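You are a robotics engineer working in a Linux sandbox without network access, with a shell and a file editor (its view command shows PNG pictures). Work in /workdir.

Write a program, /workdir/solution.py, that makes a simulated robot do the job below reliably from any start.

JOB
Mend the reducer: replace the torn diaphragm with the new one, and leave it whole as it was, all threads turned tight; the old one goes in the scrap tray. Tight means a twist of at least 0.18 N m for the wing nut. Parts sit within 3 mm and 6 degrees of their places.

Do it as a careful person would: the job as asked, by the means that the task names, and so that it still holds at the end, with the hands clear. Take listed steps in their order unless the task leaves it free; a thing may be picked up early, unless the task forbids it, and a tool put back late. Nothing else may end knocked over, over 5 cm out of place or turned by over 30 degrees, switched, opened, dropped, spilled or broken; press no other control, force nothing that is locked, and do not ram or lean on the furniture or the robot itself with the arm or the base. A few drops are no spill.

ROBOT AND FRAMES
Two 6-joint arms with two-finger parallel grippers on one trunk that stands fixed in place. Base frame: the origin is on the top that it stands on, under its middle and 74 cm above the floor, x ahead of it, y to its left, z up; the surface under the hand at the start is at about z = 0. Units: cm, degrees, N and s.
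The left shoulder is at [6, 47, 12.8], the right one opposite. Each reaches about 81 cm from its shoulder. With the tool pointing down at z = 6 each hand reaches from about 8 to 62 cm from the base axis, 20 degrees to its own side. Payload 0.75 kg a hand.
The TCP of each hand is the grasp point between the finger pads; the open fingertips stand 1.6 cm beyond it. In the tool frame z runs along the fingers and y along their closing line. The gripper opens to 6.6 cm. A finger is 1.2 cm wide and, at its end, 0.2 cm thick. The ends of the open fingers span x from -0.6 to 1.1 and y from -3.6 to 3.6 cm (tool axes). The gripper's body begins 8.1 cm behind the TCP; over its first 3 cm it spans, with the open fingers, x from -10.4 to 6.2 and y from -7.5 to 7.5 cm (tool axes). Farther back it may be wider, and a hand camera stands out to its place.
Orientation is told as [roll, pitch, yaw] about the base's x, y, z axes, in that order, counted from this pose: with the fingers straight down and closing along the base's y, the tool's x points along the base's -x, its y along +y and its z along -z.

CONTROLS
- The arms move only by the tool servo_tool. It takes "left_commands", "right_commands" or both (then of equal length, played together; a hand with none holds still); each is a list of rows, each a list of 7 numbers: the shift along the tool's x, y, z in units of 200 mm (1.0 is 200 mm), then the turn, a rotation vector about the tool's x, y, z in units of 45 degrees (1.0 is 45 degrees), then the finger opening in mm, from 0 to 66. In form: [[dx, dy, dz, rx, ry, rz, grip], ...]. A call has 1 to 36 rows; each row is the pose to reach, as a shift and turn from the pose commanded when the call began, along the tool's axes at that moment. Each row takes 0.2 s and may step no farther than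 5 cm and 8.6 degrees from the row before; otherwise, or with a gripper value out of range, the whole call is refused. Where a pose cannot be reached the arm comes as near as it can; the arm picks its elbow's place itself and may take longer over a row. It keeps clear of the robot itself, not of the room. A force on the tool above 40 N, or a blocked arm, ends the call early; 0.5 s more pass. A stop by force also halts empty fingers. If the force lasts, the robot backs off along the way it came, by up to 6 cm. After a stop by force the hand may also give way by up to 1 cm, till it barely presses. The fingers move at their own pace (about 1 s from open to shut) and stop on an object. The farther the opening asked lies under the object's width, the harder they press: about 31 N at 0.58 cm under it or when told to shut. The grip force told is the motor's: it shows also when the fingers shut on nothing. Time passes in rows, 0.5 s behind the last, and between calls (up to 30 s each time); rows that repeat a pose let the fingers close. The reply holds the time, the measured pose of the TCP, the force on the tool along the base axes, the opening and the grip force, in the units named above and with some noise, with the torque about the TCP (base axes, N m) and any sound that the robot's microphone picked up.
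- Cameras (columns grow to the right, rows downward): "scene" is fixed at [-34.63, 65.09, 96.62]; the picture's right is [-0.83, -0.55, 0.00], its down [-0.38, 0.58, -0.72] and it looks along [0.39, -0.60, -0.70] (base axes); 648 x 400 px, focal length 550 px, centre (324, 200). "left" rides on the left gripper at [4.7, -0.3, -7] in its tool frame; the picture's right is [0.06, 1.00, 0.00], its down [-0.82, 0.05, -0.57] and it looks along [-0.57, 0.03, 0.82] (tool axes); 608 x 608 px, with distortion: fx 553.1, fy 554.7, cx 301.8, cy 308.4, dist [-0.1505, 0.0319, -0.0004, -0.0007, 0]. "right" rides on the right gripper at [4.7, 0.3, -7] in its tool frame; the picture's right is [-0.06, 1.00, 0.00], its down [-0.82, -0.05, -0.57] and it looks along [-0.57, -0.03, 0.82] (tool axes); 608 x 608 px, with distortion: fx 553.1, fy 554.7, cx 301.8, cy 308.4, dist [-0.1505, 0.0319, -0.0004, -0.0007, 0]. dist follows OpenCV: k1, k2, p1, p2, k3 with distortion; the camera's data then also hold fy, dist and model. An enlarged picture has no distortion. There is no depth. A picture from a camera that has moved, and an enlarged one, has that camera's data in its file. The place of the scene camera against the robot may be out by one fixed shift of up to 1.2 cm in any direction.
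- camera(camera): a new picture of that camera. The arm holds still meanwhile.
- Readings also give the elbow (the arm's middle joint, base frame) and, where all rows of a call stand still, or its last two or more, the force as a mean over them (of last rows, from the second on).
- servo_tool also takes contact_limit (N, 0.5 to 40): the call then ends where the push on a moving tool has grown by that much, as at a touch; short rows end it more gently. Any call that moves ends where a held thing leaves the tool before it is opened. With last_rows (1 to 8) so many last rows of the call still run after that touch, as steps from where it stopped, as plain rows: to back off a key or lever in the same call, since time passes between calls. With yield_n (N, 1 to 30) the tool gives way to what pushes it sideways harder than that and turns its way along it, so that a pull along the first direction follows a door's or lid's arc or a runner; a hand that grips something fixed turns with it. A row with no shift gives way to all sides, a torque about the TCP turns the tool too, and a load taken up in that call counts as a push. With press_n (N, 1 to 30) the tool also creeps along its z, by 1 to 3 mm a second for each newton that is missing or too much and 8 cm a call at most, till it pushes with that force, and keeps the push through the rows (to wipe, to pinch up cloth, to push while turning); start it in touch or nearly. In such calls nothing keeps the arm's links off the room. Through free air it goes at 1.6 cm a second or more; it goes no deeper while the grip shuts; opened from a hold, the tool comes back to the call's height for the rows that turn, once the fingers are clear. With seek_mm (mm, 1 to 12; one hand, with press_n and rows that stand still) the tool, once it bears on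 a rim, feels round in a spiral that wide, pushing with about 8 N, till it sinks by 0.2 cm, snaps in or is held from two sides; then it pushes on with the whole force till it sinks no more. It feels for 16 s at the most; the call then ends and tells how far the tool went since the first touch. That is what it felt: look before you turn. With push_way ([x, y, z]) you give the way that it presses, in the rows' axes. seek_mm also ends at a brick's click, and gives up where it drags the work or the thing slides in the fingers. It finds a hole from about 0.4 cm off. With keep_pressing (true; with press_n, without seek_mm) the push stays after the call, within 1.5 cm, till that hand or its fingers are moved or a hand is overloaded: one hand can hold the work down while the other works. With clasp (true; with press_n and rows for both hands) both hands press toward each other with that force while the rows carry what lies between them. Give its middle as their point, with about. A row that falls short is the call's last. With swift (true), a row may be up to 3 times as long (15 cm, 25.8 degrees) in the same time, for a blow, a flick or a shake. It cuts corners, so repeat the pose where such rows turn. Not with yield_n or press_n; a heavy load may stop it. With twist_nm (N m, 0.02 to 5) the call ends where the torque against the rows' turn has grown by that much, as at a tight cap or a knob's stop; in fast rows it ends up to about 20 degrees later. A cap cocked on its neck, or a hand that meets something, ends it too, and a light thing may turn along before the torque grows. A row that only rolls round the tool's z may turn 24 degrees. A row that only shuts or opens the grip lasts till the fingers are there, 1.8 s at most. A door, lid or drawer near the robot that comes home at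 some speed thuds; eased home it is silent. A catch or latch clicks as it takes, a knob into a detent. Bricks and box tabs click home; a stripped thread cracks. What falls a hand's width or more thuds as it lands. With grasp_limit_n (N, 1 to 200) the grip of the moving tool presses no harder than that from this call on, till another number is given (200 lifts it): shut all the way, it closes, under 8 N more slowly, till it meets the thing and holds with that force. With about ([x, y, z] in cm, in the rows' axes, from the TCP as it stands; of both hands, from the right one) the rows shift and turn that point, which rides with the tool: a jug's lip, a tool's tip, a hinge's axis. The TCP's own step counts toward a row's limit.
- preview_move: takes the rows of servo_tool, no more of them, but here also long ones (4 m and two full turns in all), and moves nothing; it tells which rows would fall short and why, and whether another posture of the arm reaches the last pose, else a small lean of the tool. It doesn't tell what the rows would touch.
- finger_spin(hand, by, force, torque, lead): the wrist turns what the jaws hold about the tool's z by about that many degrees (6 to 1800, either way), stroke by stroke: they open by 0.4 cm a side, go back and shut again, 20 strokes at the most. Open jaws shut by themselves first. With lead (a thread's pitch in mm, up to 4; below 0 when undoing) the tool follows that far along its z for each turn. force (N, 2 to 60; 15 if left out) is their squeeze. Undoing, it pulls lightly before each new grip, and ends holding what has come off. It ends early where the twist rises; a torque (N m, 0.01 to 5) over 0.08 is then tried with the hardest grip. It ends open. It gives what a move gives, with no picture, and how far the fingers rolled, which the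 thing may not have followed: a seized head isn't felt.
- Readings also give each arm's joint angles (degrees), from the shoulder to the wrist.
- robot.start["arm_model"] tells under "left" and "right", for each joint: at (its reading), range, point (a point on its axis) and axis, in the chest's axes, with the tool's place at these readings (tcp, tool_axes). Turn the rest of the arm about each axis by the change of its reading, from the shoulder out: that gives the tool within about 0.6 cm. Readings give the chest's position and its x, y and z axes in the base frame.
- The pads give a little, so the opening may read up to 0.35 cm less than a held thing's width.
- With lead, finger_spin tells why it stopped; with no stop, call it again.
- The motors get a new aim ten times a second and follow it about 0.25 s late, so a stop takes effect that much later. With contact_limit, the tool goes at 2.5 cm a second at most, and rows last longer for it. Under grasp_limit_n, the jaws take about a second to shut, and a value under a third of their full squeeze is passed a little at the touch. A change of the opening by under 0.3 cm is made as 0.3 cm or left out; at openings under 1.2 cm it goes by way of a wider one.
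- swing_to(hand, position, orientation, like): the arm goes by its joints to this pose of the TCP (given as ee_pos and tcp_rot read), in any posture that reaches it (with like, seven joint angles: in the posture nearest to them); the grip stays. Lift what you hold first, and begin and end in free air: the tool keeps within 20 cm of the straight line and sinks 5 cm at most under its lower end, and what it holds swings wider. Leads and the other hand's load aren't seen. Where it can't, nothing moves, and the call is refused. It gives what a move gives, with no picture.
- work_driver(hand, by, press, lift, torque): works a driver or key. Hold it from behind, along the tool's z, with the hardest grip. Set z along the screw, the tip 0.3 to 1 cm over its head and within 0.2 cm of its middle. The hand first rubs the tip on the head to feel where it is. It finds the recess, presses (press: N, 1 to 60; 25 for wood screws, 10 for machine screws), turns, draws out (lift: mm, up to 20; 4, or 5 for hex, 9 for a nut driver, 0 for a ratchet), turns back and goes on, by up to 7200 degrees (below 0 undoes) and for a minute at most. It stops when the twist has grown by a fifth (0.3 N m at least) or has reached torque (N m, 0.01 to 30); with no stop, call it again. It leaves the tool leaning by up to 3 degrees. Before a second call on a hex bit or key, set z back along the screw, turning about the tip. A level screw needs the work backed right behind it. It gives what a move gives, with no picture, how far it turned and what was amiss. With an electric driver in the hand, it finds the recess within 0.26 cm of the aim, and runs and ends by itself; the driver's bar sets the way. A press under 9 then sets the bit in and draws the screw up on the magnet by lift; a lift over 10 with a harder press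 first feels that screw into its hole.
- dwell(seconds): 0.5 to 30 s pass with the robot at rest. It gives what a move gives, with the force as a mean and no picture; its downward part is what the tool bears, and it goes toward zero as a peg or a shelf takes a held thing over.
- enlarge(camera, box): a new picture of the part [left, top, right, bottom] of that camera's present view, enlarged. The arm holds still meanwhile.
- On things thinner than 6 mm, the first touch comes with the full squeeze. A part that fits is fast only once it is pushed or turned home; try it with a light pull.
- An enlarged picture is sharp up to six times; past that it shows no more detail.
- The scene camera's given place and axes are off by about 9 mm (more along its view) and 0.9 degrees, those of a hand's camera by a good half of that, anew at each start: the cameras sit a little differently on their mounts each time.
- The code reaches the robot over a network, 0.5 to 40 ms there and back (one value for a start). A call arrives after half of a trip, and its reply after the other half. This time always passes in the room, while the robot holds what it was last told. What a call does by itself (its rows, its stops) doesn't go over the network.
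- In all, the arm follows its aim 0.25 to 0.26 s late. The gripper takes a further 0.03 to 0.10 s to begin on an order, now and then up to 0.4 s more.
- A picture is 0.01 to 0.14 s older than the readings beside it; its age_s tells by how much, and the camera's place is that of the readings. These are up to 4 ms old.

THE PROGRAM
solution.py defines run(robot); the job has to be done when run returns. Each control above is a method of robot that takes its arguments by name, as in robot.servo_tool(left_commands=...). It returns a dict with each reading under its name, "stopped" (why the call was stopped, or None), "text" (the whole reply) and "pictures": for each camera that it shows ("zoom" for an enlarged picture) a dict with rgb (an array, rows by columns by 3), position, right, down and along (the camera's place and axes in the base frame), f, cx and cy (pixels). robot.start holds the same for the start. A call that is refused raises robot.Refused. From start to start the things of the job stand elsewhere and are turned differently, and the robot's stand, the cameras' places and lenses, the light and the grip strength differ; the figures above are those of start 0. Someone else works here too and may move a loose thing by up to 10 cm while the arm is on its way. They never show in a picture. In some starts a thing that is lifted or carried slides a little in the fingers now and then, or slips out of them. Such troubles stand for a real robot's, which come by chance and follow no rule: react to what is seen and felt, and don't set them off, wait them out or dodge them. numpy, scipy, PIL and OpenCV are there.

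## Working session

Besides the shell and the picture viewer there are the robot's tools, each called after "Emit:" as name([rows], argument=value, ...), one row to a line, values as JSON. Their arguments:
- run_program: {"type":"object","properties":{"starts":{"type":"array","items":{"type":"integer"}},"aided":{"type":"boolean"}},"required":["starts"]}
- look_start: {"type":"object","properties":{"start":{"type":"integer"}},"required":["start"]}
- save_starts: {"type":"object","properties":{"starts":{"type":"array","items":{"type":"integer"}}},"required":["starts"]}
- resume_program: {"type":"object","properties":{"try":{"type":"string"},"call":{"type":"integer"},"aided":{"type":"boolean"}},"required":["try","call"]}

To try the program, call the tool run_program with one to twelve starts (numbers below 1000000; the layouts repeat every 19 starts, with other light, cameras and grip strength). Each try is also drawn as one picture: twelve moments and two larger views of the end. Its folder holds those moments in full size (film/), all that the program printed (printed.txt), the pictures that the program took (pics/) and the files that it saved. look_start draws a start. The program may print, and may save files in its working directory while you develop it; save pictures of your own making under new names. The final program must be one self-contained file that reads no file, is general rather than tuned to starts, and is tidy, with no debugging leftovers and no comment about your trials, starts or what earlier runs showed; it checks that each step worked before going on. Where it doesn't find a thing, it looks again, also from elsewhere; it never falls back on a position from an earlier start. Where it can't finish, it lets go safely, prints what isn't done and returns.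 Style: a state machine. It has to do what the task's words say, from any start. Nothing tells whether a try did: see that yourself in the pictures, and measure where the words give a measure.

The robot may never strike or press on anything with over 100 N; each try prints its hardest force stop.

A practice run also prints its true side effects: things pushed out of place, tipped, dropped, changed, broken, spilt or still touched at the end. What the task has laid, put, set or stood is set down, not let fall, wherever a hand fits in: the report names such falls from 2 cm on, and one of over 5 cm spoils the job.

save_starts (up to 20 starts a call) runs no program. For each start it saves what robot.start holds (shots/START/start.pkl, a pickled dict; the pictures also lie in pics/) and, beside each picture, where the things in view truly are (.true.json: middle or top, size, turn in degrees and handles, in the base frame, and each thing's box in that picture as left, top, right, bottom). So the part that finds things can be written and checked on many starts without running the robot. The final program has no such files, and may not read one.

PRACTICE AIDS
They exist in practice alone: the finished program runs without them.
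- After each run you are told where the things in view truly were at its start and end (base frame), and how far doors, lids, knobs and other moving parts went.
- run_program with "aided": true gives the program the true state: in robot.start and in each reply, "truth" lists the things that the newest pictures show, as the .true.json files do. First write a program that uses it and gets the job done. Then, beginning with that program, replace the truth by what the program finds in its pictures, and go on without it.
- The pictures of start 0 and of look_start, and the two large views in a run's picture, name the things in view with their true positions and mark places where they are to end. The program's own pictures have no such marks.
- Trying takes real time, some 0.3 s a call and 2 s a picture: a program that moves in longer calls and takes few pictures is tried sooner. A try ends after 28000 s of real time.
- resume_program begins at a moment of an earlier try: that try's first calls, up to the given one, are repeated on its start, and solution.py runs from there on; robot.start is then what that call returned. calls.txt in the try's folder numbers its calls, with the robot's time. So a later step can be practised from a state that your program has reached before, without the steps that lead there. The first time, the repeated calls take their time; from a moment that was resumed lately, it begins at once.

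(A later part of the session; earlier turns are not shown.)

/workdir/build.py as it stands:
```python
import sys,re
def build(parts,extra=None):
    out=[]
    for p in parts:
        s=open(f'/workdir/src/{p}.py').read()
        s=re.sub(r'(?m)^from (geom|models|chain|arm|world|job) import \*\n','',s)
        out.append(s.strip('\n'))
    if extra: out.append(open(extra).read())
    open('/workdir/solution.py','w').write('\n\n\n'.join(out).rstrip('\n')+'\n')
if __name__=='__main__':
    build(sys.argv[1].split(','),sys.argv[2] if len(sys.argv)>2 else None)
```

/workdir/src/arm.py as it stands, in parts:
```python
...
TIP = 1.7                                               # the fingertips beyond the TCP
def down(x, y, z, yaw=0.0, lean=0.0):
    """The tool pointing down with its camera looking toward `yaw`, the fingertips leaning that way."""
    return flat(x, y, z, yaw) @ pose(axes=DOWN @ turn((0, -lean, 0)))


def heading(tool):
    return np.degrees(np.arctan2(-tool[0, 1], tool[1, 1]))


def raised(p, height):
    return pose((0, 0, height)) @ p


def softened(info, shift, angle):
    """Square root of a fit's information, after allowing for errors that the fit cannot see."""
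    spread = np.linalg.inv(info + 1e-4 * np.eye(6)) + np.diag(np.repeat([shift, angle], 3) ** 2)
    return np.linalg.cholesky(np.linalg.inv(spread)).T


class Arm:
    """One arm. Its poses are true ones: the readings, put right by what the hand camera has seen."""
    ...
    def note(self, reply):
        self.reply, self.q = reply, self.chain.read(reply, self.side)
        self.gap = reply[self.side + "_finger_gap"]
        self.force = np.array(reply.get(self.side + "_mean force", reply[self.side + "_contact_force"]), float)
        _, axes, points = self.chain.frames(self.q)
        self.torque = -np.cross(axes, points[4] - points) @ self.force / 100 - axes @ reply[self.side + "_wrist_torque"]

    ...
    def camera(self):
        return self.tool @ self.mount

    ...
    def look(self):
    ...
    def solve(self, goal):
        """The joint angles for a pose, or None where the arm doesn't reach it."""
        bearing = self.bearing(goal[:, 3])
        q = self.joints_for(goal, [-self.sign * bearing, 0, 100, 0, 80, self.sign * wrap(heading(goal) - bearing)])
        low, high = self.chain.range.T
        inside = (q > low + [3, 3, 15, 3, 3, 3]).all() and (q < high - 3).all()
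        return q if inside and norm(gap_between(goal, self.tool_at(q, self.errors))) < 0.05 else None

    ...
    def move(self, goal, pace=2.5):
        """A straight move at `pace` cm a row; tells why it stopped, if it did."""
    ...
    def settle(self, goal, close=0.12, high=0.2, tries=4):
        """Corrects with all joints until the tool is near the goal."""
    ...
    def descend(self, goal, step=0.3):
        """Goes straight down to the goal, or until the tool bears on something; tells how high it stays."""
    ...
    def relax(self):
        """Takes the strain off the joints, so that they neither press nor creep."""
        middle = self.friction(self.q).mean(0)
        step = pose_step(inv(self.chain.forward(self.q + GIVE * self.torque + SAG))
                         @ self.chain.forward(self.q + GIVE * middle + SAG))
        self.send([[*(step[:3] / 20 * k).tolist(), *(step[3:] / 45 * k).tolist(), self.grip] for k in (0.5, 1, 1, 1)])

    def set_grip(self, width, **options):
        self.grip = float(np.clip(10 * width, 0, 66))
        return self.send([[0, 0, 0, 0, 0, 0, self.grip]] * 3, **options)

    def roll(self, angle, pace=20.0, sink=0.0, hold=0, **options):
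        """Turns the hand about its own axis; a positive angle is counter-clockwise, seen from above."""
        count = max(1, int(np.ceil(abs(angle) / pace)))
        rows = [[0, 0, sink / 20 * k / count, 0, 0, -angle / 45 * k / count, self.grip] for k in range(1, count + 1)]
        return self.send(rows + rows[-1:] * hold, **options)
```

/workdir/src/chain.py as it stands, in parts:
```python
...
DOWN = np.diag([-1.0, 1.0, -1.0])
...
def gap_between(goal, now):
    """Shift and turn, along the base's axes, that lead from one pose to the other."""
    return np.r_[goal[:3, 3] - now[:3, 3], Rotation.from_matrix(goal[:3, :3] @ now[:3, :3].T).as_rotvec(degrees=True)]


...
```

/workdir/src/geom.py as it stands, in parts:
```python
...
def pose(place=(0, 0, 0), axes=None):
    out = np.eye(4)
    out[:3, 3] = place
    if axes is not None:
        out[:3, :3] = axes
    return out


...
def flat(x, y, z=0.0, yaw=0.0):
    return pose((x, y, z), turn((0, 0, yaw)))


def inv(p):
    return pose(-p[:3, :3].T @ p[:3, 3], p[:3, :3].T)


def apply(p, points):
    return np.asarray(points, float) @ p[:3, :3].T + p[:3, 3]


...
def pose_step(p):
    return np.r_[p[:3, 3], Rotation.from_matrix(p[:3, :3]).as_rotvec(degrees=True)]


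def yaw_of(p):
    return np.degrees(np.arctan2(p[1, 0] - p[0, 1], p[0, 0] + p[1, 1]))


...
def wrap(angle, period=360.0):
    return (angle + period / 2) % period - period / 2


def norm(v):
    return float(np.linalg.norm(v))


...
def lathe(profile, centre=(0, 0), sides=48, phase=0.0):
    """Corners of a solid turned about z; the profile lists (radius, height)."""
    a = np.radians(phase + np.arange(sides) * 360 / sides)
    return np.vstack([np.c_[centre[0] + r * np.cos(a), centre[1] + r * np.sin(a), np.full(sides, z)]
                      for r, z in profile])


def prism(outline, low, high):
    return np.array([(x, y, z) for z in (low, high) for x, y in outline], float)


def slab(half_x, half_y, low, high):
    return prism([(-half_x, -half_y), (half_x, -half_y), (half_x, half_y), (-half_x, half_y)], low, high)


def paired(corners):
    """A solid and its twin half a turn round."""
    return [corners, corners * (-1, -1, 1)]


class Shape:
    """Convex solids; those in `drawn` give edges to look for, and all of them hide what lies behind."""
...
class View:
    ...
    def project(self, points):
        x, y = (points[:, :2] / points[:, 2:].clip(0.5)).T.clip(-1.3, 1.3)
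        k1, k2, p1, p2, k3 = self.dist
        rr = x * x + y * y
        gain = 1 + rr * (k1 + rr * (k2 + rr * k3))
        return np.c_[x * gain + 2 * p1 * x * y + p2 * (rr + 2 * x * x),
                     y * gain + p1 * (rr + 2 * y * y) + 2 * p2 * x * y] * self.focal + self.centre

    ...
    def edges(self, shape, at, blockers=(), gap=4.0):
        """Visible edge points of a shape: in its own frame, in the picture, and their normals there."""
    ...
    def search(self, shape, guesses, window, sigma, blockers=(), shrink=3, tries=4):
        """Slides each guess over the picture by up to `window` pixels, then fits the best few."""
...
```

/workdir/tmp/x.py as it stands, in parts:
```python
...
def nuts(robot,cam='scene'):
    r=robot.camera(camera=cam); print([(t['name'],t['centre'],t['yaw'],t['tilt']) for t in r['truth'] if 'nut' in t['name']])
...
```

View /workdir/tmp/m.png

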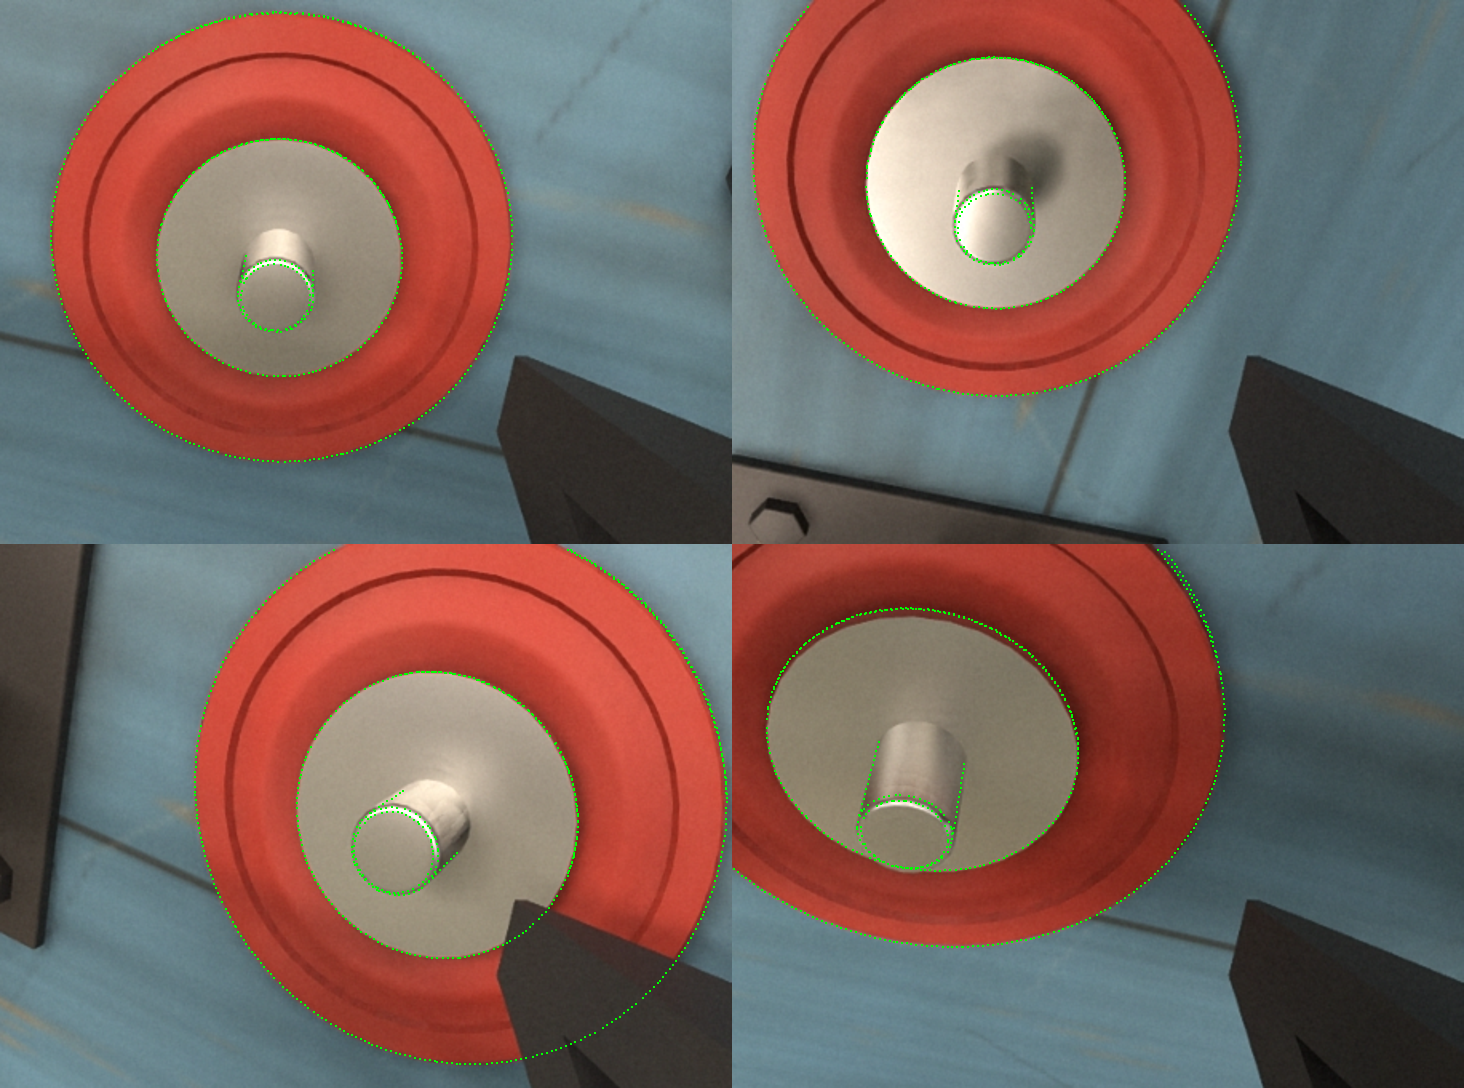

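```bash
cd /workdir && cat > src/models.py <<'EOF'
from geom import *

# ---------------------------------------------------------------- the parts (own frames: origin under the middle, z up)

STUD_Y, STUD_TOP = 6.6, 7.1
SEAT_Z, FLANGE_Z, LUG_TOP = 4.6, 5.0, 5.6       # where diaphragm, cover and nuts rest
THREAD_TOP = 6.23                               # where a nut rests before its thread takes


def lying(profile, y, z, sides):
    """A turned solid whose axis points along -x."""
    c = lathe(profile, sides=sides)
    return np.c_[-c[:, 2], c[:, 0] + y, c[:, 1] + z]


def ring(radius, z, centre=(0, 0), sides=48):
    """A wafer that only adds a round edge."""
    return lathe([(radius, z), (radius, z + 0.012)], centre, sides)


def lugs(low, high):
    a = np.radians(np.linspace(16, 90, 5))
    side = [(1.72, 4.55)] + list(zip(0.43 + 0.6 * np.cos(a), 6.9 + 0.6 * np.sin(a)))
    return paired(prism(side + [(-x, y) for x, y in side], low, high))


def base_solids():
    bolts = [lathe([(0.61, 0.3), (0.61, 0.74)], (x, y), 6, 30) for x in (-3.7, 3.7) for y in (-7.2, 7.2)]
    studs = paired(lathe([(0.3, 4.9), (0.3, STUD_TOP - 0.15), (0.19, STUD_TOP)], (0, STUD_Y), 14))
    return [slab(4.99, 8.48, 0, 0.37), *bolts, *studs, lying([(1.34, 4), (1.34, 7.0), (1.15, 7.2)], -2.0, 1.9, 20)]


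def cover_solids(low):
    return [lathe([(5.2, low), (5.2, 0.6), (4.0, 1.3), (1.6, 2.3)], sides=64), *lugs(low, 0.6),
            lathe([(1.6, 2.0), (1.6, 4.0), (1.4, 4.2)], sides=36)]


def nut_solids():
    wing = [(0.5, 0.12), (1.19, 0.4), (1.58, 1.09), (1.51, 1.6), (1.06, 1.69), (0.5, 0.89)]
    return [lathe([(0.7, 0.01), (0.7, 0.9)], sides=24), ring(0.35, 0.9, sides=16),
            *paired(np.array([(x, y, z) for y, z in wing for x in (-0.145, 0.145)]))]


def fingers(gap):
    """Both fingers in the tool's frame."""
    corners = [(0.83, 0, 1.64), (0.83, 0.13, 1.64), (-0.18, 0, 1.7), (-0.18, 0.13, 1.7),
               (1.97, 0.6, -4.36), (1.97, 2.98, -4.36), (-2.64, 0.68, -4.3), (-2.64, 2.98, -4.3)]
    return Shape([(np.array(corners) + (0, gap / 2, 0)) * (1, side, 1) for side in (-1, 1)], crease=170)


BODY_FILL = [lathe([(4.9, 0.4), (4.9, 3.9)], sides=24), lying([(0.8, 4), (0.8, 5.7), (0.45, 7.2)], 2.1, 2.4, 8)]
CLOSED = Shape(base_solids() + [c + (0, 0, FLANGE_Z) for c in cover_solids(-1.0)], BODY_FILL)
OPEN = Shape(base_solids() + [lathe([(5.2, 4.0), (5.2, FLANGE_Z)], sides=64), *lugs(4.0, FLANGE_Z)], BODY_FILL)
COVER = Shape(cover_solids(0.0) + paired(ring(0.4, 0.6, (0, STUD_Y), 16)))
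NUT = Shape(nut_solids())
DIAPHRAGM = Shape([lathe([(4.2, 0), (4.2, 0.24)], sides=64), ring(2.21, 0.4),
                   lathe([(0.61, 0.4), (0.61, 2.05), (0.56, 2.1)], sides=24)])
TRAY = Shape([slab(6.5, 7.5, 0, 2.8)])
LEAFLET = Shape([np.array([(x, y, z) for x, z in ((-9.65, 0), (9.65, 0), (0, 26.5)) for y in (-21, 21)])])
EOF
cat > src/world.py <<'EOF'
from arm import *

# ---------------------------------------------------------------- the bench and what stands on it


class Trouble(Exception):
    """A step went wrong in a way that another try may mend."""


class Thing:
    """A loose part: where it was last seen, and where the fingers take it."""

    def __init__(self, name, shape, radius, height, period=None, width=0.0, tips=0.0, turned=0.0):
        self.name, self.shape, self.radius, self.height = name, shape, radius, height
        self.period = period        # the turn after which it looks the same; None if it is round
        self.width, self.tips, self.turned = width, tips, turned
        self.at = None


def upright(p, z=None):
    return flat(p[0, 3], p[1, 3], p[2, 3] if z is None else z, yaw_of(p))


def apart(a, b):
    return norm(a[:2, 3] - b[:2, 3])


def distance_to(shape, at, points):
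    """About how far the nearest of the points is from a shape."""
    own = apply(inv(at), points)
    return min((own @ planes[:, :3].T + planes[:, 3]).max(1).min() for planes in shape.planes)


MAST = Shape([], [lathe([(5.0, 0), (5.0, 6), (3.5, 11)], sides=12),
                  np.vstack([lathe([(2.8, 10)], sides=8), lathe([(2.8, 60)], (-14, 0), 8)])])
REDUCER_BULK = Shape([], [slab(5, 8.5, 0, 0.8), lathe([(5.2, 0), (5.2, 5.6)], sides=16), slab(1.1, 7.5, 4, 5.6),
                          prism([(-7.3, -3.4), (-7.3, 3), (9, -5), (9, 5)], 0, 3.4)])
HAND = np.array([(x, s * y, z) for s in (-1, 1) for x, y, z in [
    (3, 7.5, -8.1), (-3, 7.5, -8.1), (-10.4, 3, -8.1), (-10.4, 3, -15), (6.2, 3, -8.1), (5, 1.5, -6),
    (4, 4, -20), (-4, 4, -20), (2, 5.5, -4.3), (-2.6, 5.5, -4.3), (1.4, 3.8, -1.3), (-1.4, 3.8, -1.3), (0.3, 2.3, 1.7)]])


class Bench:
    """What is known of the table, and the choice of poses that keep clear of it all."""

    def __init__(self):
        self.reducer = self.leaflet = None
        self.nuts = {s: Thing("wing nut", NUT, 1.7, 1.7, 180, 1.3, 0.35, 90) for s in (1, -1)}
        self.cover = Thing("cover", COVER, 7.6, 4.2, 180, 3.15, 2.7)
        self.torn = Thing("torn diaphragm", DIAPHRAGM, 4.2, 2.1, None, 1.1, 0.95)
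        self.fresh = Thing("new diaphragm", DIAPHRAGM, 4.2, 2.1, None, 1.1, 0.95)
        self.tray = Thing("scrap tray", TRAY, 9.9, 2.8, 180)
        self.things = [*self.nuts.values(), self.cover, self.torn, self.fresh, self.tray]

    def stud(self, side, z=0.0, reducer=None):
        return (self.reducer if reducer is None else reducer) @ flat(0, side * STUD_Y, z)

    def risk(self, tool):
        """A cost that grows as the hand nears the leaflet, the mast or the reducer."""
        points = apply(tool, HAND)
        return sum(weight * max(0.0, margin - distance_to(shape, at, points)) ** 2 for shape, at, margin, weight in (
            (LEAFLET, self.leaflet, 5.0, 1.0), (MAST, np.eye(4), 4.0, 1.0), (REDUCER_BULK, self.reducer, 0.3, 30.0)))

    def cost(self, arm, tools):
        """How hard it is for the arm to take all these poses; infinite if it can't."""
        total = 0.0
        for tool in tools:
            q = arm.solve(tool)
            if q is None:
                return np.inf
            total += self.risk(tool) + (max(0.0, 55 - q[2]) / 15) ** 2 + (max(0.0, q[2] - 150) / 8) ** 2 + (q[5] / 170) ** 4
        return total

    def choose(self, arm, options):
        """The poses of the best among (own cost, poses)."""
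        best, chosen = np.inf, None
        for own, tools in sorted(options, key=lambda option: option[0]):
            total = own + self.cost(arm, tools) if own < best else np.inf
            if total < best:
                best, chosen = total, tools
        if chosen is None:
            raise Trouble("a place is out of reach")
        return chosen

    def viewpoint(self, arm, target, distance, yaw=None, firm=1.0):
        """A pose from which the hand camera has the target in the free part of its picture."""
        yaw = heading(arm.tool) if yaw is None else yaw
        ahead = apply(arm.built_mount, np.array([0, -0.16, 0.987]) * distance)
        options = []
        for change in range(-180, 180, 15):
            for lean in (0, 15, 30):
                tool = down(0, 0, 0, yaw + change, lean)
                options.append((firm * (change / 40) ** 2 + lean / 5, [pose(target - tool[:3, :3] @ ahead) @ tool]))
        return self.choose(arm, options)[0]

    def top_between(self, a, b, radius, skip=None):
        """The height of the tallest thing within `radius` of the line between two places."""
        a, way = a[:2, 3], b[:2, 3] - a[:2, 3]
        tops = [(self.reducer, 8.6, STUD_TOP)]
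        tops += [(t.at, 1.6 if t is self.cover else t.radius, t.at[2, 3] + t.height)
                 for t in self.things if t is not skip and t.at is not None]
        if self.cover is not skip:
            tops.append((self.cover.at, self.cover.radius, self.cover.at[2, 3] + 2.3))
        near = [top for at, size, top in tops
                if norm(a + way * np.clip((at[:2, 3] - a) @ way / max(way @ way, 1e-6), 0, 1) - at[:2, 3]) < size + radius]
        return max(near, default=0.0)

    def free_spot(self, arm, thing, arms):
        """A bare place on the table, near the reducer, where this arm can set the thing down."""
        others = [(t.at[:2, 3], t.radius) for t in self.things if t is not thing and t.at is not None]
        others += [(a.base, 14.0) for a in arms] + [(a.base - (12, 0), 10.0) for a in arms] + [(np.zeros(2), 5.5)]
        ranked = []
        for x in np.arange(-8.0, 44.0, 2.0):
            for y in np.arange(-44.0, 45.0, 2.0):
                place = np.array([[x, y, 0.5]])
                room = min(*(norm(place[0, :2] - middle) - size for middle, size in others),
                           distance_to(REDUCER_BULK, self.reducer, place), distance_to(LEAFLET, self.leaflet, place) - 2)
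                room -= thing.radius
                if room > 1.5:
                    reach = norm(place[0, :2] - arm.base)
                    ranked.append((max(0.0, 5.5 - room) ** 2 + norm(place[0, :2] - self.reducer[:2, 3]) / 6
                                   + max(0.0, reach - 42) / 4 + max(0.0, 22 - reach) / 2 + max(0.0, -x) / 2, x, y))
        options = [(own, [down(x, y, thing.tips + TIP, arm.bearing((x, y)) + change)])
                   for own, x, y in sorted(ranked)[:25] for change in (-90, -45, 0, 45, 90)]
        return self.choose(arm, options)[0]
EOF
cat > src/job.py <<'EOF'
from world import *

# ---------------------------------------------------------------- the job

STROKE = 205.0      # degrees of one stroke on a nut: half a turn and the wings' play between the fingers
RUN_TIPS = 6.6      # the fingertips' height while they run a nut: opened there, they clear the dome


class Job:
    def __init__(self, robot):
        self.robot, self.bench = robot, Bench()
        self.left, self.right = self.arms = Arm(robot, "left"), Arm(robot, "right")

    # -- getting about

    def go(self, arm, goal, pace=2.5):
        stopped = arm.move(goal, pace)
        self.check_hold(arm)
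        if stopped and "left the tool" not in stopped:
            raise Trouble(f"the {arm.side} hand: {stopped}")
        if stopped or norm(gap_between(goal, arm.tool)[:3]) > 1.5:
            if arm.move(goal, pace) or norm(gap_between(goal, arm.tool)[:3]) > 2.5:
                raise Trouble(f"the {arm.side} hand doesn't get to its place")

    def travel(self, arm, goal):
        """Up, across and down again, no higher than the things on the way ask for."""
        start, thing = arm.tool, arm.held
        below, radius = (arm.hold[2, 3] + 1.2, thing.radius + 1.5) if thing else (TIP + 1.5, 5.0)
        height = self.bench.top_between(start, goal, max(radius, 4.0), thing) + below
        if apart(start, goal) < 1.0 and abs(wrap(heading(goal) - heading(start))) < 10:
            return self.go(arm, goal)
        if start[2, 3] < height - 0.4:
            self.go(arm, raised(start, height - start[2, 3]), 1.5)
        if goal[2, 3] < height - 0.4:
            self.go(arm, raised(goal, height - goal[2, 3]))
        self.go(arm, goal, 2.5 if goal[2, 3] >= height - 0.4 else 1.5)

    def park(self, arm):
        x, y = arm.base + (22, 3 * arm.sign)
        if norm(arm.tool[:2, 3] - (x, y)) > 3:
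            self.travel(arm, down(x, y, 22, arm.bearing((x, y))))

    def call(self, arm):
        """Sends the other arm out of the way, and has this one learn its errors before its first work."""
        self.park(self.right if arm is self.left else self.left)
        if len(arm.sightings) < 4:
            self.calibrate(arm)
        return arm

    def nearer(self, at):
        return self.call(min(self.arms, key=lambda arm: norm(at[:2, 3] - arm.base) + 4 * (arm is self.right)))

    # -- seeing

    def blockers(self, arm, skip=(), reducer=False):
        """What may hide things from the hand camera, in that camera's frame."""
        back, bench = inv(arm.camera), self.bench
        out = [(fingers(arm.gap + 0.1 * (arm.held is not None)), inv(arm.mount))]
        for thing in bench.things:
            if thing is arm.held and thing not in skip:
                out.append((thing.shape, inv(arm.mount) @ arm.hold))
            elif thing not in skip and thing.at is not None and thing is not bench.tray:
                out.append((thing.shape, back @ thing.at))
        return out + [(OPEN, back @ bench.reducer)] * reducer

    def sight(self, arm, view=None, wide=False):
        """The reducer's pose as this camera has it now, or None; a good view also goes into the calibration."""
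        bench, view = self.bench, view or arm.look()
        closed = arm.held is not bench.cover and bench.cover.at[2, 3] > 4 and apart(bench.cover.at, bench.reducer) < 0.5
        shape, blockers = CLOSED if closed else OPEN, self.blockers(arm, [bench.torn, bench.fresh, bench.cover][:2 + closed])
        guess = inv(arm.camera) @ bench.reducer
        if wide:
            guesses = [guess @ flat(0, 0, z, yaw) for yaw in range(-15, 16, 3) for z in (-1.2, 0, 1.2)]
            fit = view.search(shape, guesses, 150, [2, 2, 2, 5, 5, 8], blockers)
        else:
            fit = view.search(shape, [guess], 24, [0.3, 0.3, 0.3, 0.7, 0.7, 0.7], blockers, 2, 2)
        log('sight', arm.side, fit, pose_step(inv(bench.reducer) @ arm.camera @ fit.at)); dump(view, [(shape, fit.at)] + blockers, 'sight')
        if fit.score < 0.45 or fit.count < 150:
            return None
        if arm.held is not bench.cover:
            arm.sightings = arm.sightings[:5] + arm.sightings[5:][-9:]
            arm.sightings.append((arm.q, fit.at, softened(fit.info, 0.05, 0.15), bench.reducer))
            arm.calibrate()
        return arm.camera @ fit.at

    def calibrate(self, arm):
        bench = self.bench
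        middle, bearing = apply(bench.reducer, (0, 0, 5)), arm.bearing(bench.reducer[:, 3])
        arm.grip = 66.0
        for change, distance in ((0, 26), (45, 19), (-45, 19), (90, 21), (-90, 21), (0, 17), (20, 30), (-20, 23)):
            self.travel(arm, bench.viewpoint(arm, middle, distance, bearing + change))
            self.sight(arm, wide=len(arm.sightings) < 3)
            if len(arm.sightings) >= 6:
                break
        log('errors', arm.errors, arm.finger_fit)
        if len(arm.sightings) < 4 or arm.finger_fit is None:
            arm.sightings = []
            raise Trouble(f"the {arm.side} camera doesn't find the reducer")

    def spot(self, arm, thing, view, around, radius, level=True):
        """Looks for a thing within `radius` of a pose; notes and returns where it is, or None."""
        back = inv(arm.camera)
        steps = np.arange(-(radius // 4), radius // 4 + 1) * 4.0
        yaws = (0,) if thing.period is None or radius < 1 else range(0, thing.period, 12)
        guesses = [back @ pose((x, y, 0)) @ around @ flat(0, 0, 0, yaw) for x in steps for y in steps for yaw in yaws]
        guesses = [g for g in guesses if g[2, 3] > 3 and view.inside(view.project(g[None, :3, 3]), -60)[0]]
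        if not guesses:
            return None
        window = min(radius, 2.6) * view.focal[0] / min(g[2, 3] for g in guesses)
        inside = apart(around, self.bench.reducer) < 7 and around[2, 3] > 4
        blockers = self.blockers(arm, [thing], not inside)
        slack = [1, 1, 0.25, 1.5, 1.5, 10] if level else [1, 1, 0.5, 5, 5, 10]
        fit = view.search(thing.shape, guesses, window, slack, blockers, 2 if thing.radius < 2 or radius < 1 else 3)
        at = arm.camera @ fit.at
        log('spot', thing.name, fit, pose_step(at)); dump(view, [(thing.shape, fit.at)] + blockers, 'spot')
        if fit.score < 0.5 or fit.count < 50:
            return None
        if thing.period:
            at = at @ flat(0, 0, 0, thing.period * round(wrap(yaw_of(around) - yaw_of(at)) / thing.period))
        thing.at = at
        return at

    def find(self, arm, thing):
        """Finds a thing where it was last seen or, by wider and wider looks, near there."""
        last = upright(thing.at)
        near = 15 + 1.2 * thing.radius
        for distance, radius, change in ((near, 3, 0), (30, 12, 0), (30, 12, 120), (30, 12, -120)):
            arm.grip = 66.0
            self.travel(arm, self.bench.viewpoint(arm, last[:3, 3], distance, heading(arm.tool) + change))
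            if self.spot(arm, thing, arm.look(), last, radius) is not None:
                return
        raise Trouble(f"the {thing.name} isn't found")

    def measure_hold(self, arm, view=None):
        """Where the held thing sits in the fingers."""
        thing, view = arm.held, view or arm.look()
        guess = inv(arm.mount) @ arm.hold
        yaws = (0,) if thing.period is None else (0, -20, -10, 10, 20) if thing.radius < 2 else (0, -5, 5)
        blockers = self.blockers(arm, self.bench.things)
        fit = view.search(thing.shape, [guess @ flat(0, 0, z, yaw) for yaw in yaws for z in (0, -0.4)], 40,
                          [0.4, 0.4, 0.4, 5, 5, 10], blockers, 2)
        log('hold', thing.name, fit, pose_step(pose(axes=DOWN) @ arm.mount @ fit.at), arm.gap); dump(view, [(thing.shape, fit.at)] + blockers, 'hold')
        if fit.score < 0.4:
            raise Trouble(f"the {thing.name} isn't seen in the fingers")
        arm.hold = arm.mount @ fit.at

    # -- taking and setting down

    def check_hold(self, arm):
        thing = arm.held
        if thing is not None and arm.gap < thing.width - 0.55:
            thing.at, arm.held = upright(arm.tool @ arm.hold, 0.0), None
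            raise Trouble(f"the {thing.name} slipped out of the fingers")

    def grasp_pose(self, thing, at, yaw, lean=0.0):
        """The tool's pose with its fingertips at the thing's place for them."""
        tool = down(0, 0, 0, yaw, lean)
        return pose(apply(upright(at), (0, 0, thing.tips)) - apply(tool, (0, 0, TIP))) @ tool

    def plan_grasp(self, arm, thing, goal=None):
        """A yaw and lean that serve to take the thing and, if a goal is given, to set it down there."""
        if thing.period is None:
            ways = [(arm.bearing(thing.at[:, 3]) + change, lean) for change in range(-165, 166, 15) for lean in (0, 12, 24)]
        else:
            ways = [(yaw_of(thing.at) + thing.turned + change, 0) for change in (0, 180)]
        options = []
        for yaw, lean in ways:
            tools = [self.grasp_pose(thing, thing.at, yaw, lean)]
            tools.append(raised(tools[0], 3.5))
            if goal is not None:
                tools.append(self.grasp_pose(thing, goal, yaw + yaw_of(goal) - yaw_of(thing.at), lean))
                tools.append(raised(tools[2], 3.0))
            options.append((lean / 4 + abs(wrap(yaw - heading(arm.tool))) / 200, tools))
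        tool = self.bench.choose(arm, options)[0]
        return heading(tool), np.degrees(np.arcsin(-tool[2, 0]))

    def lower(self, arm, goal, start=1.6, step=0.4):
        """Comes down onto a pose from just above it; tells how far short it stays."""
        self.go(arm, raised(goal, start), 1.0)
        arm.settle(raised(goal, start), 0.2, 0.5)
        short = arm.descend(goal, step)
        self.check_hold(arm)
        return short

    def clamp(self, arm, thing):
        arm.relax()
        arm.set_grip(0)
        if abs(arm.gap - thing.width) > 0.35:
            raise Trouble(f"the fingers didn't shut on the {thing.name}")
        arm.held, arm.hold = thing, inv(arm.tool) @ thing.at

    def take(self, arm, thing, goal=None, lift=1.5):
        self.find(arm, thing)
        yaw, lean = self.plan_grasp(arm, thing, goal)
        arm.grip = 10 * (thing.width + 2.2)
        self.travel(arm, raised(self.grasp_pose(thing, thing.at, yaw, lean), 3.5))
        before = thing.at
        if self.spot(arm, thing, arm.look(), upright(before), 0.9) is None:
            raise Trouble(f"the {thing.name} is no longer where it was")
        if thing.period:
            yaw += wrap(yaw_of(thing.at) - yaw_of(before))
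        tool = self.grasp_pose(thing, thing.at, yaw, lean)
        if self.lower(arm, tool, 1.9) > 0.35:
            raise Trouble(f"the fingers don't get down to the {thing.name}")
        self.clamp(arm, thing)
        self.go(arm, raised(tool, lift), 0.4)
        self.measure_hold(arm)

    def release(self, arm, rise=3.5):
        """Opens the fingers and draws them straight up."""
        thing, tool = arm.held, arm.tool
        arm.relax()
        if thing is not None:
            thing.at = tool @ arm.hold
            arm.held = None
            arm.set_grip(thing.width + 1.0)
        self.go(arm, raised(tool, rise), 0.8)

    def tool_for(self, arm, at, yaw=None):
        """The tool's pose that brings the held thing to a pose; with a yaw for the tool, the thing's own is free."""
        tool = at @ inv(arm.hold)
        return tool if yaw is None else at @ flat(0, 0, 0, yaw - heading(tool)) @ inv(arm.hold)

    def set_down(self, arm, at, yaw):
        thing = arm.held
        self.travel(arm, raised(self.tool_for(arm, at, yaw), 1.8))
        self.measure_hold(arm)
        short = self.lower(arm, self.tool_for(arm, raised(at, -0.35), yaw)) - 0.35
        log('set down', thing.name, short, arm.force)
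        if short > 0.5:
            raise Trouble(f"the {thing.name} meets something on its way down")
        self.release(arm)
        thing.at = upright(thing.at, at[2, 3])

    def put_aside(self, arm):
        tool = self.bench.free_spot(arm, arm.held, self.arms)
        self.set_down(arm, flat(*tool[:2, 3]), heading(tool))

    # -- the nuts

    def stroke_range(self, arm, stud):
        """The yaws between which the hand turns over a stud."""
        bearing, (x, y) = arm.bearing(stud[:, 3]), stud[:2, 3]
        costs = {change: self.bench.risk(down(x, y, RUN_TIPS + TIP, bearing + change)) for change in range(-165, 166, 15)}
        low = min(range(-165, -74, 15), key=lambda low: sum(costs[low + k] for k in range(0, 241, 15)) + abs(low + 120) / 100)
        return bearing + low, bearing + low + 240

    def read_nut(self, arm, side):
        """Looks at a stud from above; returns its pose, and notes how its nut stands, if it has one."""
        bench, nut, view = self.bench, self.bench.nuts[side], arm.look()
        reducer = self.sight(arm, view)
        stud = upright(bench.stud(side, 0, reducer))
        back = inv(arm.camera) @ bench.stud(side, 0, reducer)
        blockers = self.blockers(arm, [nut], True)
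        guesses = [back @ flat(0, 0, z, yaw) for z in (LUG_TOP, 5.9, THREAD_TOP) for yaw in range(0, 180, 12)]
        fit = view.search(NUT, guesses, 12, [0.06, 0.06, 0.4, 1, 1, 10], blockers, 2)
        seen = inv(back) @ fit.at
        log('nut', side, fit, pose_step(seen)); dump(view, [(NUT, fit.at)] + blockers, 'nut')
        if fit.score < 0.45 or norm(seen[:2, 3]) > 0.25:
            raise Trouble("a wing nut isn't seen on its stud")
        nut.at = stud @ upright(seen)
        return stud

    def straddle(self, arm, side, way, tips):
        """Sets the open fingers down on both sides of a nut's hub, with room to turn it that way."""
        bench, nut = self.bench, self.bench.nuts[side]
        low, high = self.stroke_range(arm, bench.stud(side))
        x, y = bench.stud(side)[:2, 3]
        arm.grip = 22.0
        for _ in range(2):
            first = low + 5 if way > 0 else high - 185
            yaw = first + (yaw_of(nut.at) + 90 - first) % 180
            self.travel(arm, down(x, y, 8.6 + TIP, yaw))
            before, stud = yaw_of(nut.at), self.read_nut(arm, side)
            change = wrap(yaw_of(nut.at) - before, 180)
            if abs(change) < 12:
                break
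        tool = stud @ down(0, 0, max(tips, nut.at[2, 3] - stud[2, 3] + nut.tips) + TIP, yaw + change - yaw_of(stud))
        if self.lower(arm, tool, 1.9) > 0.3:
            raise Trouble("the fingers don't get down beside a wing nut")
        arm.relax()
        return stud, low, high

    def yaw_in(self, arm, low):
        return low + 120 + wrap(heading(arm.tool) - low - 120)

    def run_nut(self, arm, stud, low, high, way, strokes, **limit):
        """Turns a nut stroke by stroke between fingers that barely touch it; True if the twist ends that."""
        for _ in range(strokes):
            arm.set_grip(1.3)
            if arm.gap > 1.7:
                raise Trouble("the fingers shut on a wing nut's tips")
            end = high - 5 if way > 0 else low + 5
            stopped = arm.roll(end - self.yaw_in(arm, low), 7.0 if limit else 20.0, **limit)
            log('stroke', round(self.yaw_in(arm, low)), arm.tool[:3, 3], arm.reply[arm.side + '_wrist_torque'][2], arm.gap, stopped)
            if stopped and "left the tool" not in stopped:
                return True
            yaw = self.yaw_in(arm, low) - way * 22
            arm.set_grip(2.2)
            arm.roll(-way * 22)
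            tool = stud @ down(0, 0, RUN_TIPS + TIP, yaw - yaw_of(stud))
            if not arm.settle(tool, 0.17, 0.2, 6) and arm.tool[2, 3] < tool[2, 3] - 0.25:
                raise Trouble("the hand doesn't keep its place over a wing nut")
            if (yaw - way * 180 - low) * (high - yaw + way * 180) > 0:
                arm.set_grip(4.1)
                if arm.roll(-way * 180):
                    raise Trouble("the fingers meet something beside a wing nut")
        return False

    def nut_off(self, side):
        bench, nut = self.bench, self.bench.nuts[side]
        arm = self.nearer(bench.stud(side))
        stud, low, high = self.straddle(arm, side, 1, 0)
        if nut.at[2, 3] - stud[2, 3] < LUG_TOP + 0.15:
            arm.set_grip(0)
            arm.roll(50, 7.0)
        height = nut.at[2, 3] - stud[2, 3]
        self.run_nut(arm, stud, low, high, 1, 3 + int((THREAD_TOP - height) / 0.05))
        self.release(arm, 2.2)
        self.read_nut(arm, side)
        stud, low, high = self.straddle(arm, side, 1, 0)
        if nut.at[2, 3] - stud[2, 3] < THREAD_TOP - 0.1:
            raise Trouble("a wing nut is still on its thread")
        self.clamp(arm, nut)
        tool = arm.tool
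        arm.move(raised(tool, 0.7), 0.2)
        log('pull', arm.tool[2, 3] - tool[2, 3], arm.force, arm.gap)
        if arm.tool[2, 3] < tool[2, 3] + 0.35:
            self.release(arm)
            raise Trouble("a wing nut doesn't come off")
        self.go(arm, raised(tool, 2.0), 0.4)
        self.measure_hold(arm)
        self.put_aside(arm)

    def cover_off(self):
        cover = self.bench.cover
        arm = self.nearer(cover.at)
        self.take(arm, cover, lift=3.2)
        self.put_aside(arm)

    def torn_out(self):
        bench = self.bench
        arm = self.call(self.right)
        self.take(arm, bench.torn, lift=3.5)
        self.set_down(arm, raised(bench.tray.at, 0.4), arm.bearing(bench.tray.at[:, 3]))
EOF
cat > devlib.py <<'EOF'
import pickle
from PIL import Image, ImageDraw
np.set_printoptions(suppress=True,linewidth=200,precision=2)
DUMPS=[0]; CLOCK=[None]; KEEP=[]
def log(*a):
    f=lambda x: '%.2f/%d'%(x.score,x.count) if isinstance(x,Fit) else '%.2f'%x if isinstance(x,float) else str(x)
    print('[%d]'%DUMPS[0],*map(f,a))
def dump(view,items,tag):
    im=Image.fromarray(view.rgb); d=ImageDraw.Draw(im); sh,at=items[0]
    for u,v in view.edges(sh,at,items[1:],4)[1]: d.point([(u,v),(u+1,v)],fill=(0,255,0))
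    im.save('d%03d_%s.jpg'%(DUMPS[0],tag),quality=88); DUMPS[0]+=1
def truth_of(r,name): return [t for t in r.get('truth',[]) if t['name']==name]
def cheat(job):
    b=job.bench; s=job.robot.start
    c=truth_of(s,'reducer cover')[0]['centre']; b.reducer=flat(c[0],c[1])
    t=truth_of(s,'leaflet')[0]; b.leaflet=flat(*t['centre'][:2],0,t['yaw']+90)
    t=truth_of(s,'scrap tray')[0]; b.tray.at=flat(*t['centre'][:2],0,t['yaw']+90)
    t=truth_of(s,'new diaphragm')[0]; b.fresh.at=flat(*t['centre'][:2])
    b.cover.at=raised(b.reducer,FLANGE_Z); b.torn.at=raised(b.reducer,SEAT_Z)
    for k in (1,-1): b.nuts[k].at=b.stud(k,LUG_TOP)
def views(job,a,target,name,ds=(22,15),dys=(0,60,-60)):
    a.grip=66.
    for dy in dys:
        for d in ds:
            job.travel(a,job.bench.viewpoint(a,np.array(target),d,a.bearing(target)+dy)); r=a.robot.camera(camera=a.side)
            KEEP.append(dict(name=name,pic=r['pictures'][a.side],cam=a.camera,mount=a.mount,gap=a.gap,truth=r.get('truth')))
    pickle.dump(KEEP,open('log.pkl','wb'))
EOF
cat > e4.py <<'EOF'
def run(robot):
    j=Job(robot); cheat(j); b=j.bench
    for a in j.arms: a.move(down(*(a.tool[:3,3]+(-8,6*a.sign,2))))
    j.park(j.right)
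    j.nut_off(1); j.nut_off(-1)
    views(j,j.left,b.nuts[1].at[:3,3],'nut',(14,))
    j.cover_off()
    views(j,j.left,b.cover.at[:3,3]+(0,0,2),'cover')
    views(j,j.left,b.torn.at[:3,3],'old')
    j.torn_out()
    views(j,j.right,b.tray.at[:3,3],'tray',(28,20))
    j.call(j.left)
    views(j,j.left,b.reducer[:3,3]+(0,0,5),'open')
EOF
cat devlib.py e4.py > tmp/x.py; python3 build.py geom,models,chain,arm,world,job tmp/x.py
```

```text
(no output)
```

Emit:
run_program(starts=[0], aided=true)

```text
start 0: the program crashed; ended at 251 s after 160 calls; force stops 0; side effects: none; picture: runs/019_start0/film.png
truly, at the start (base frame, cm): new diaphragm middle [22.4, 20.3, 1.1], turned 78.0 degrees; reducer cover middle [14.5, 4.0, 7.1], turned -90.0 degrees; wing nut middle [14.5, 10.6, 6.5], turned -90.0 degrees; wing nut middle [14.5, -2.6, 6.5], turned -90.0 degrees; scrap top [14.5, -27.0, 0.4], turned -90.0 degrees; leaflet middle [43.0, -0.9, 13.3], turned -89.0 degrees; scrap tray middle [14.5, -27.0, 1.4], turned -90.0 degrees
truly, at the end (base frame, cm): new diaphragm middle [22.4, 20.3, 1.1], turned 78.0 degrees; reducer cover middle [14.5, 4.0, 7.1], turned -90.0 degrees; wing nut middle [14.5, 10.6, 7.1], turned 40.0 degrees; scrap top [14.5, -27.0, 0.4], turned -90.0 degrees; leaflet middle [43.0, -0.9, 13.3], turned -89.0 degrees; scrap tray middle [14.5, -27.0, 1.4], turned -90.0 degrees
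[0] sight left 0.64/716 [ 0.6  -0.31  0.03 -0.25 -1.83 -1.93]
[1] sight left 0.57/961 [ 0.11  0.07 -0.07  0.32 -0.26  0.11]
[2] sight left 0.63/787 [-0.01 -0.07  0.04 -0.23 -0.06 -0.11]
[3] sight left 0.59/926 [ 0.04  0.04 -0.03  0.03 -0.09  0.11]
[4] sight left 0.58/914 [-0.08 -0.05  0.01 -0.05  0.11  0.08]
[5] sight left 0.60/760 [-0.01 -0.02 -0.01  0.01 -0.04 -0.02]
[6] errors [-0.28 -0.25  0.21  1.49  0.22  1.58  0.22  0.02  0.04  0.1  -0.31 -0.22  0.85 -0.15 -0.18] 0.82/285
[6] sight left 0.58/686 [-0.   -0.02 -0.04 -0.08 -0.03  0.  ]
[7] nut 1 0.77/159 [ 0.01 -0.04  5.52  0.09 -0.21  0.1 ]
[8] stroke 37 [14.33 10.57  7.41] -0.02 1.38 None
[8] stroke 38 [14.41 10.82  8.28] -0.01 1.32 None
[8] stroke 38 [14.74 10.67  8.31] -0.08 1.40 None
[8] stroke 37 [14.62 10.76  8.42] -0.10 1.28 None
[8] stroke 38 [14.6  10.67  8.28] -0.01 1.36 None
[8] stroke 37 [14.47 10.59  8.33] 0.00 1.20 None
[8] stroke 37 [14.49 10.55  8.27] -0.07 1.36 None
[8] stroke 38 [14.67 10.73  8.5 ] -0.09 1.36 None
[8] stroke 37 [14.62 10.68  8.06] -0.07 1.22 None
[8] stroke 37 [14.49 10.62  8.35] -0.10 1.20 None
[8] stroke 38 [14.54 10.61  8.22] -0.02 1.36 None
[8] stroke 37 [14.38 10.53  8.36] 0.01 1.28 None
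[8] stroke -113 [14.44 10.46  8.34] -0.04 1.36 stopped in row 3 (left hand): the held thing left the tool; the commanded pose is now the measured one
[8] stroke 37 [14.52 10.57  8.35] 0.00 1.28 stopped in row 9 (left hand): the held thing left the tool; the commanded pose is now the measured one
[8] stroke 38 [14.51 10.63  8.34] 0.01 1.38 None
[8] stroke 37 [14.49 10.64  8.34] 0.02 1.28 None
[8] stroke 36 [12.19 10.69  8.14] -0.16 1.04 None
[8] sight left 0.53/550 [ 0.    0.03 -0.01  0.05 -0.14 -0.06]
[9] nut 1 0.70/194 [ -0.    -0.02   6.18   0.14   0.35 130.59]
[10] sight left 0.59/612 [-0.01  0.02 -0.01  0.06 -0.1  -0.02]
[11] nut 1 0.73/166 [ -0.05  -0.06   6.04  -0.06   0.39 130.14]
Traceback (most recent call last):
  File "solution.py", line 1099, in run
    j.nut_off(1); j.nut_off(-1)
    ~~~~~~~~~^^^
  File "solution.py", line 1043, in nut_off
    raise Trouble("a wing nut is still on its thread")
<run_path>.Trouble: a wing nut is still on its thread
```

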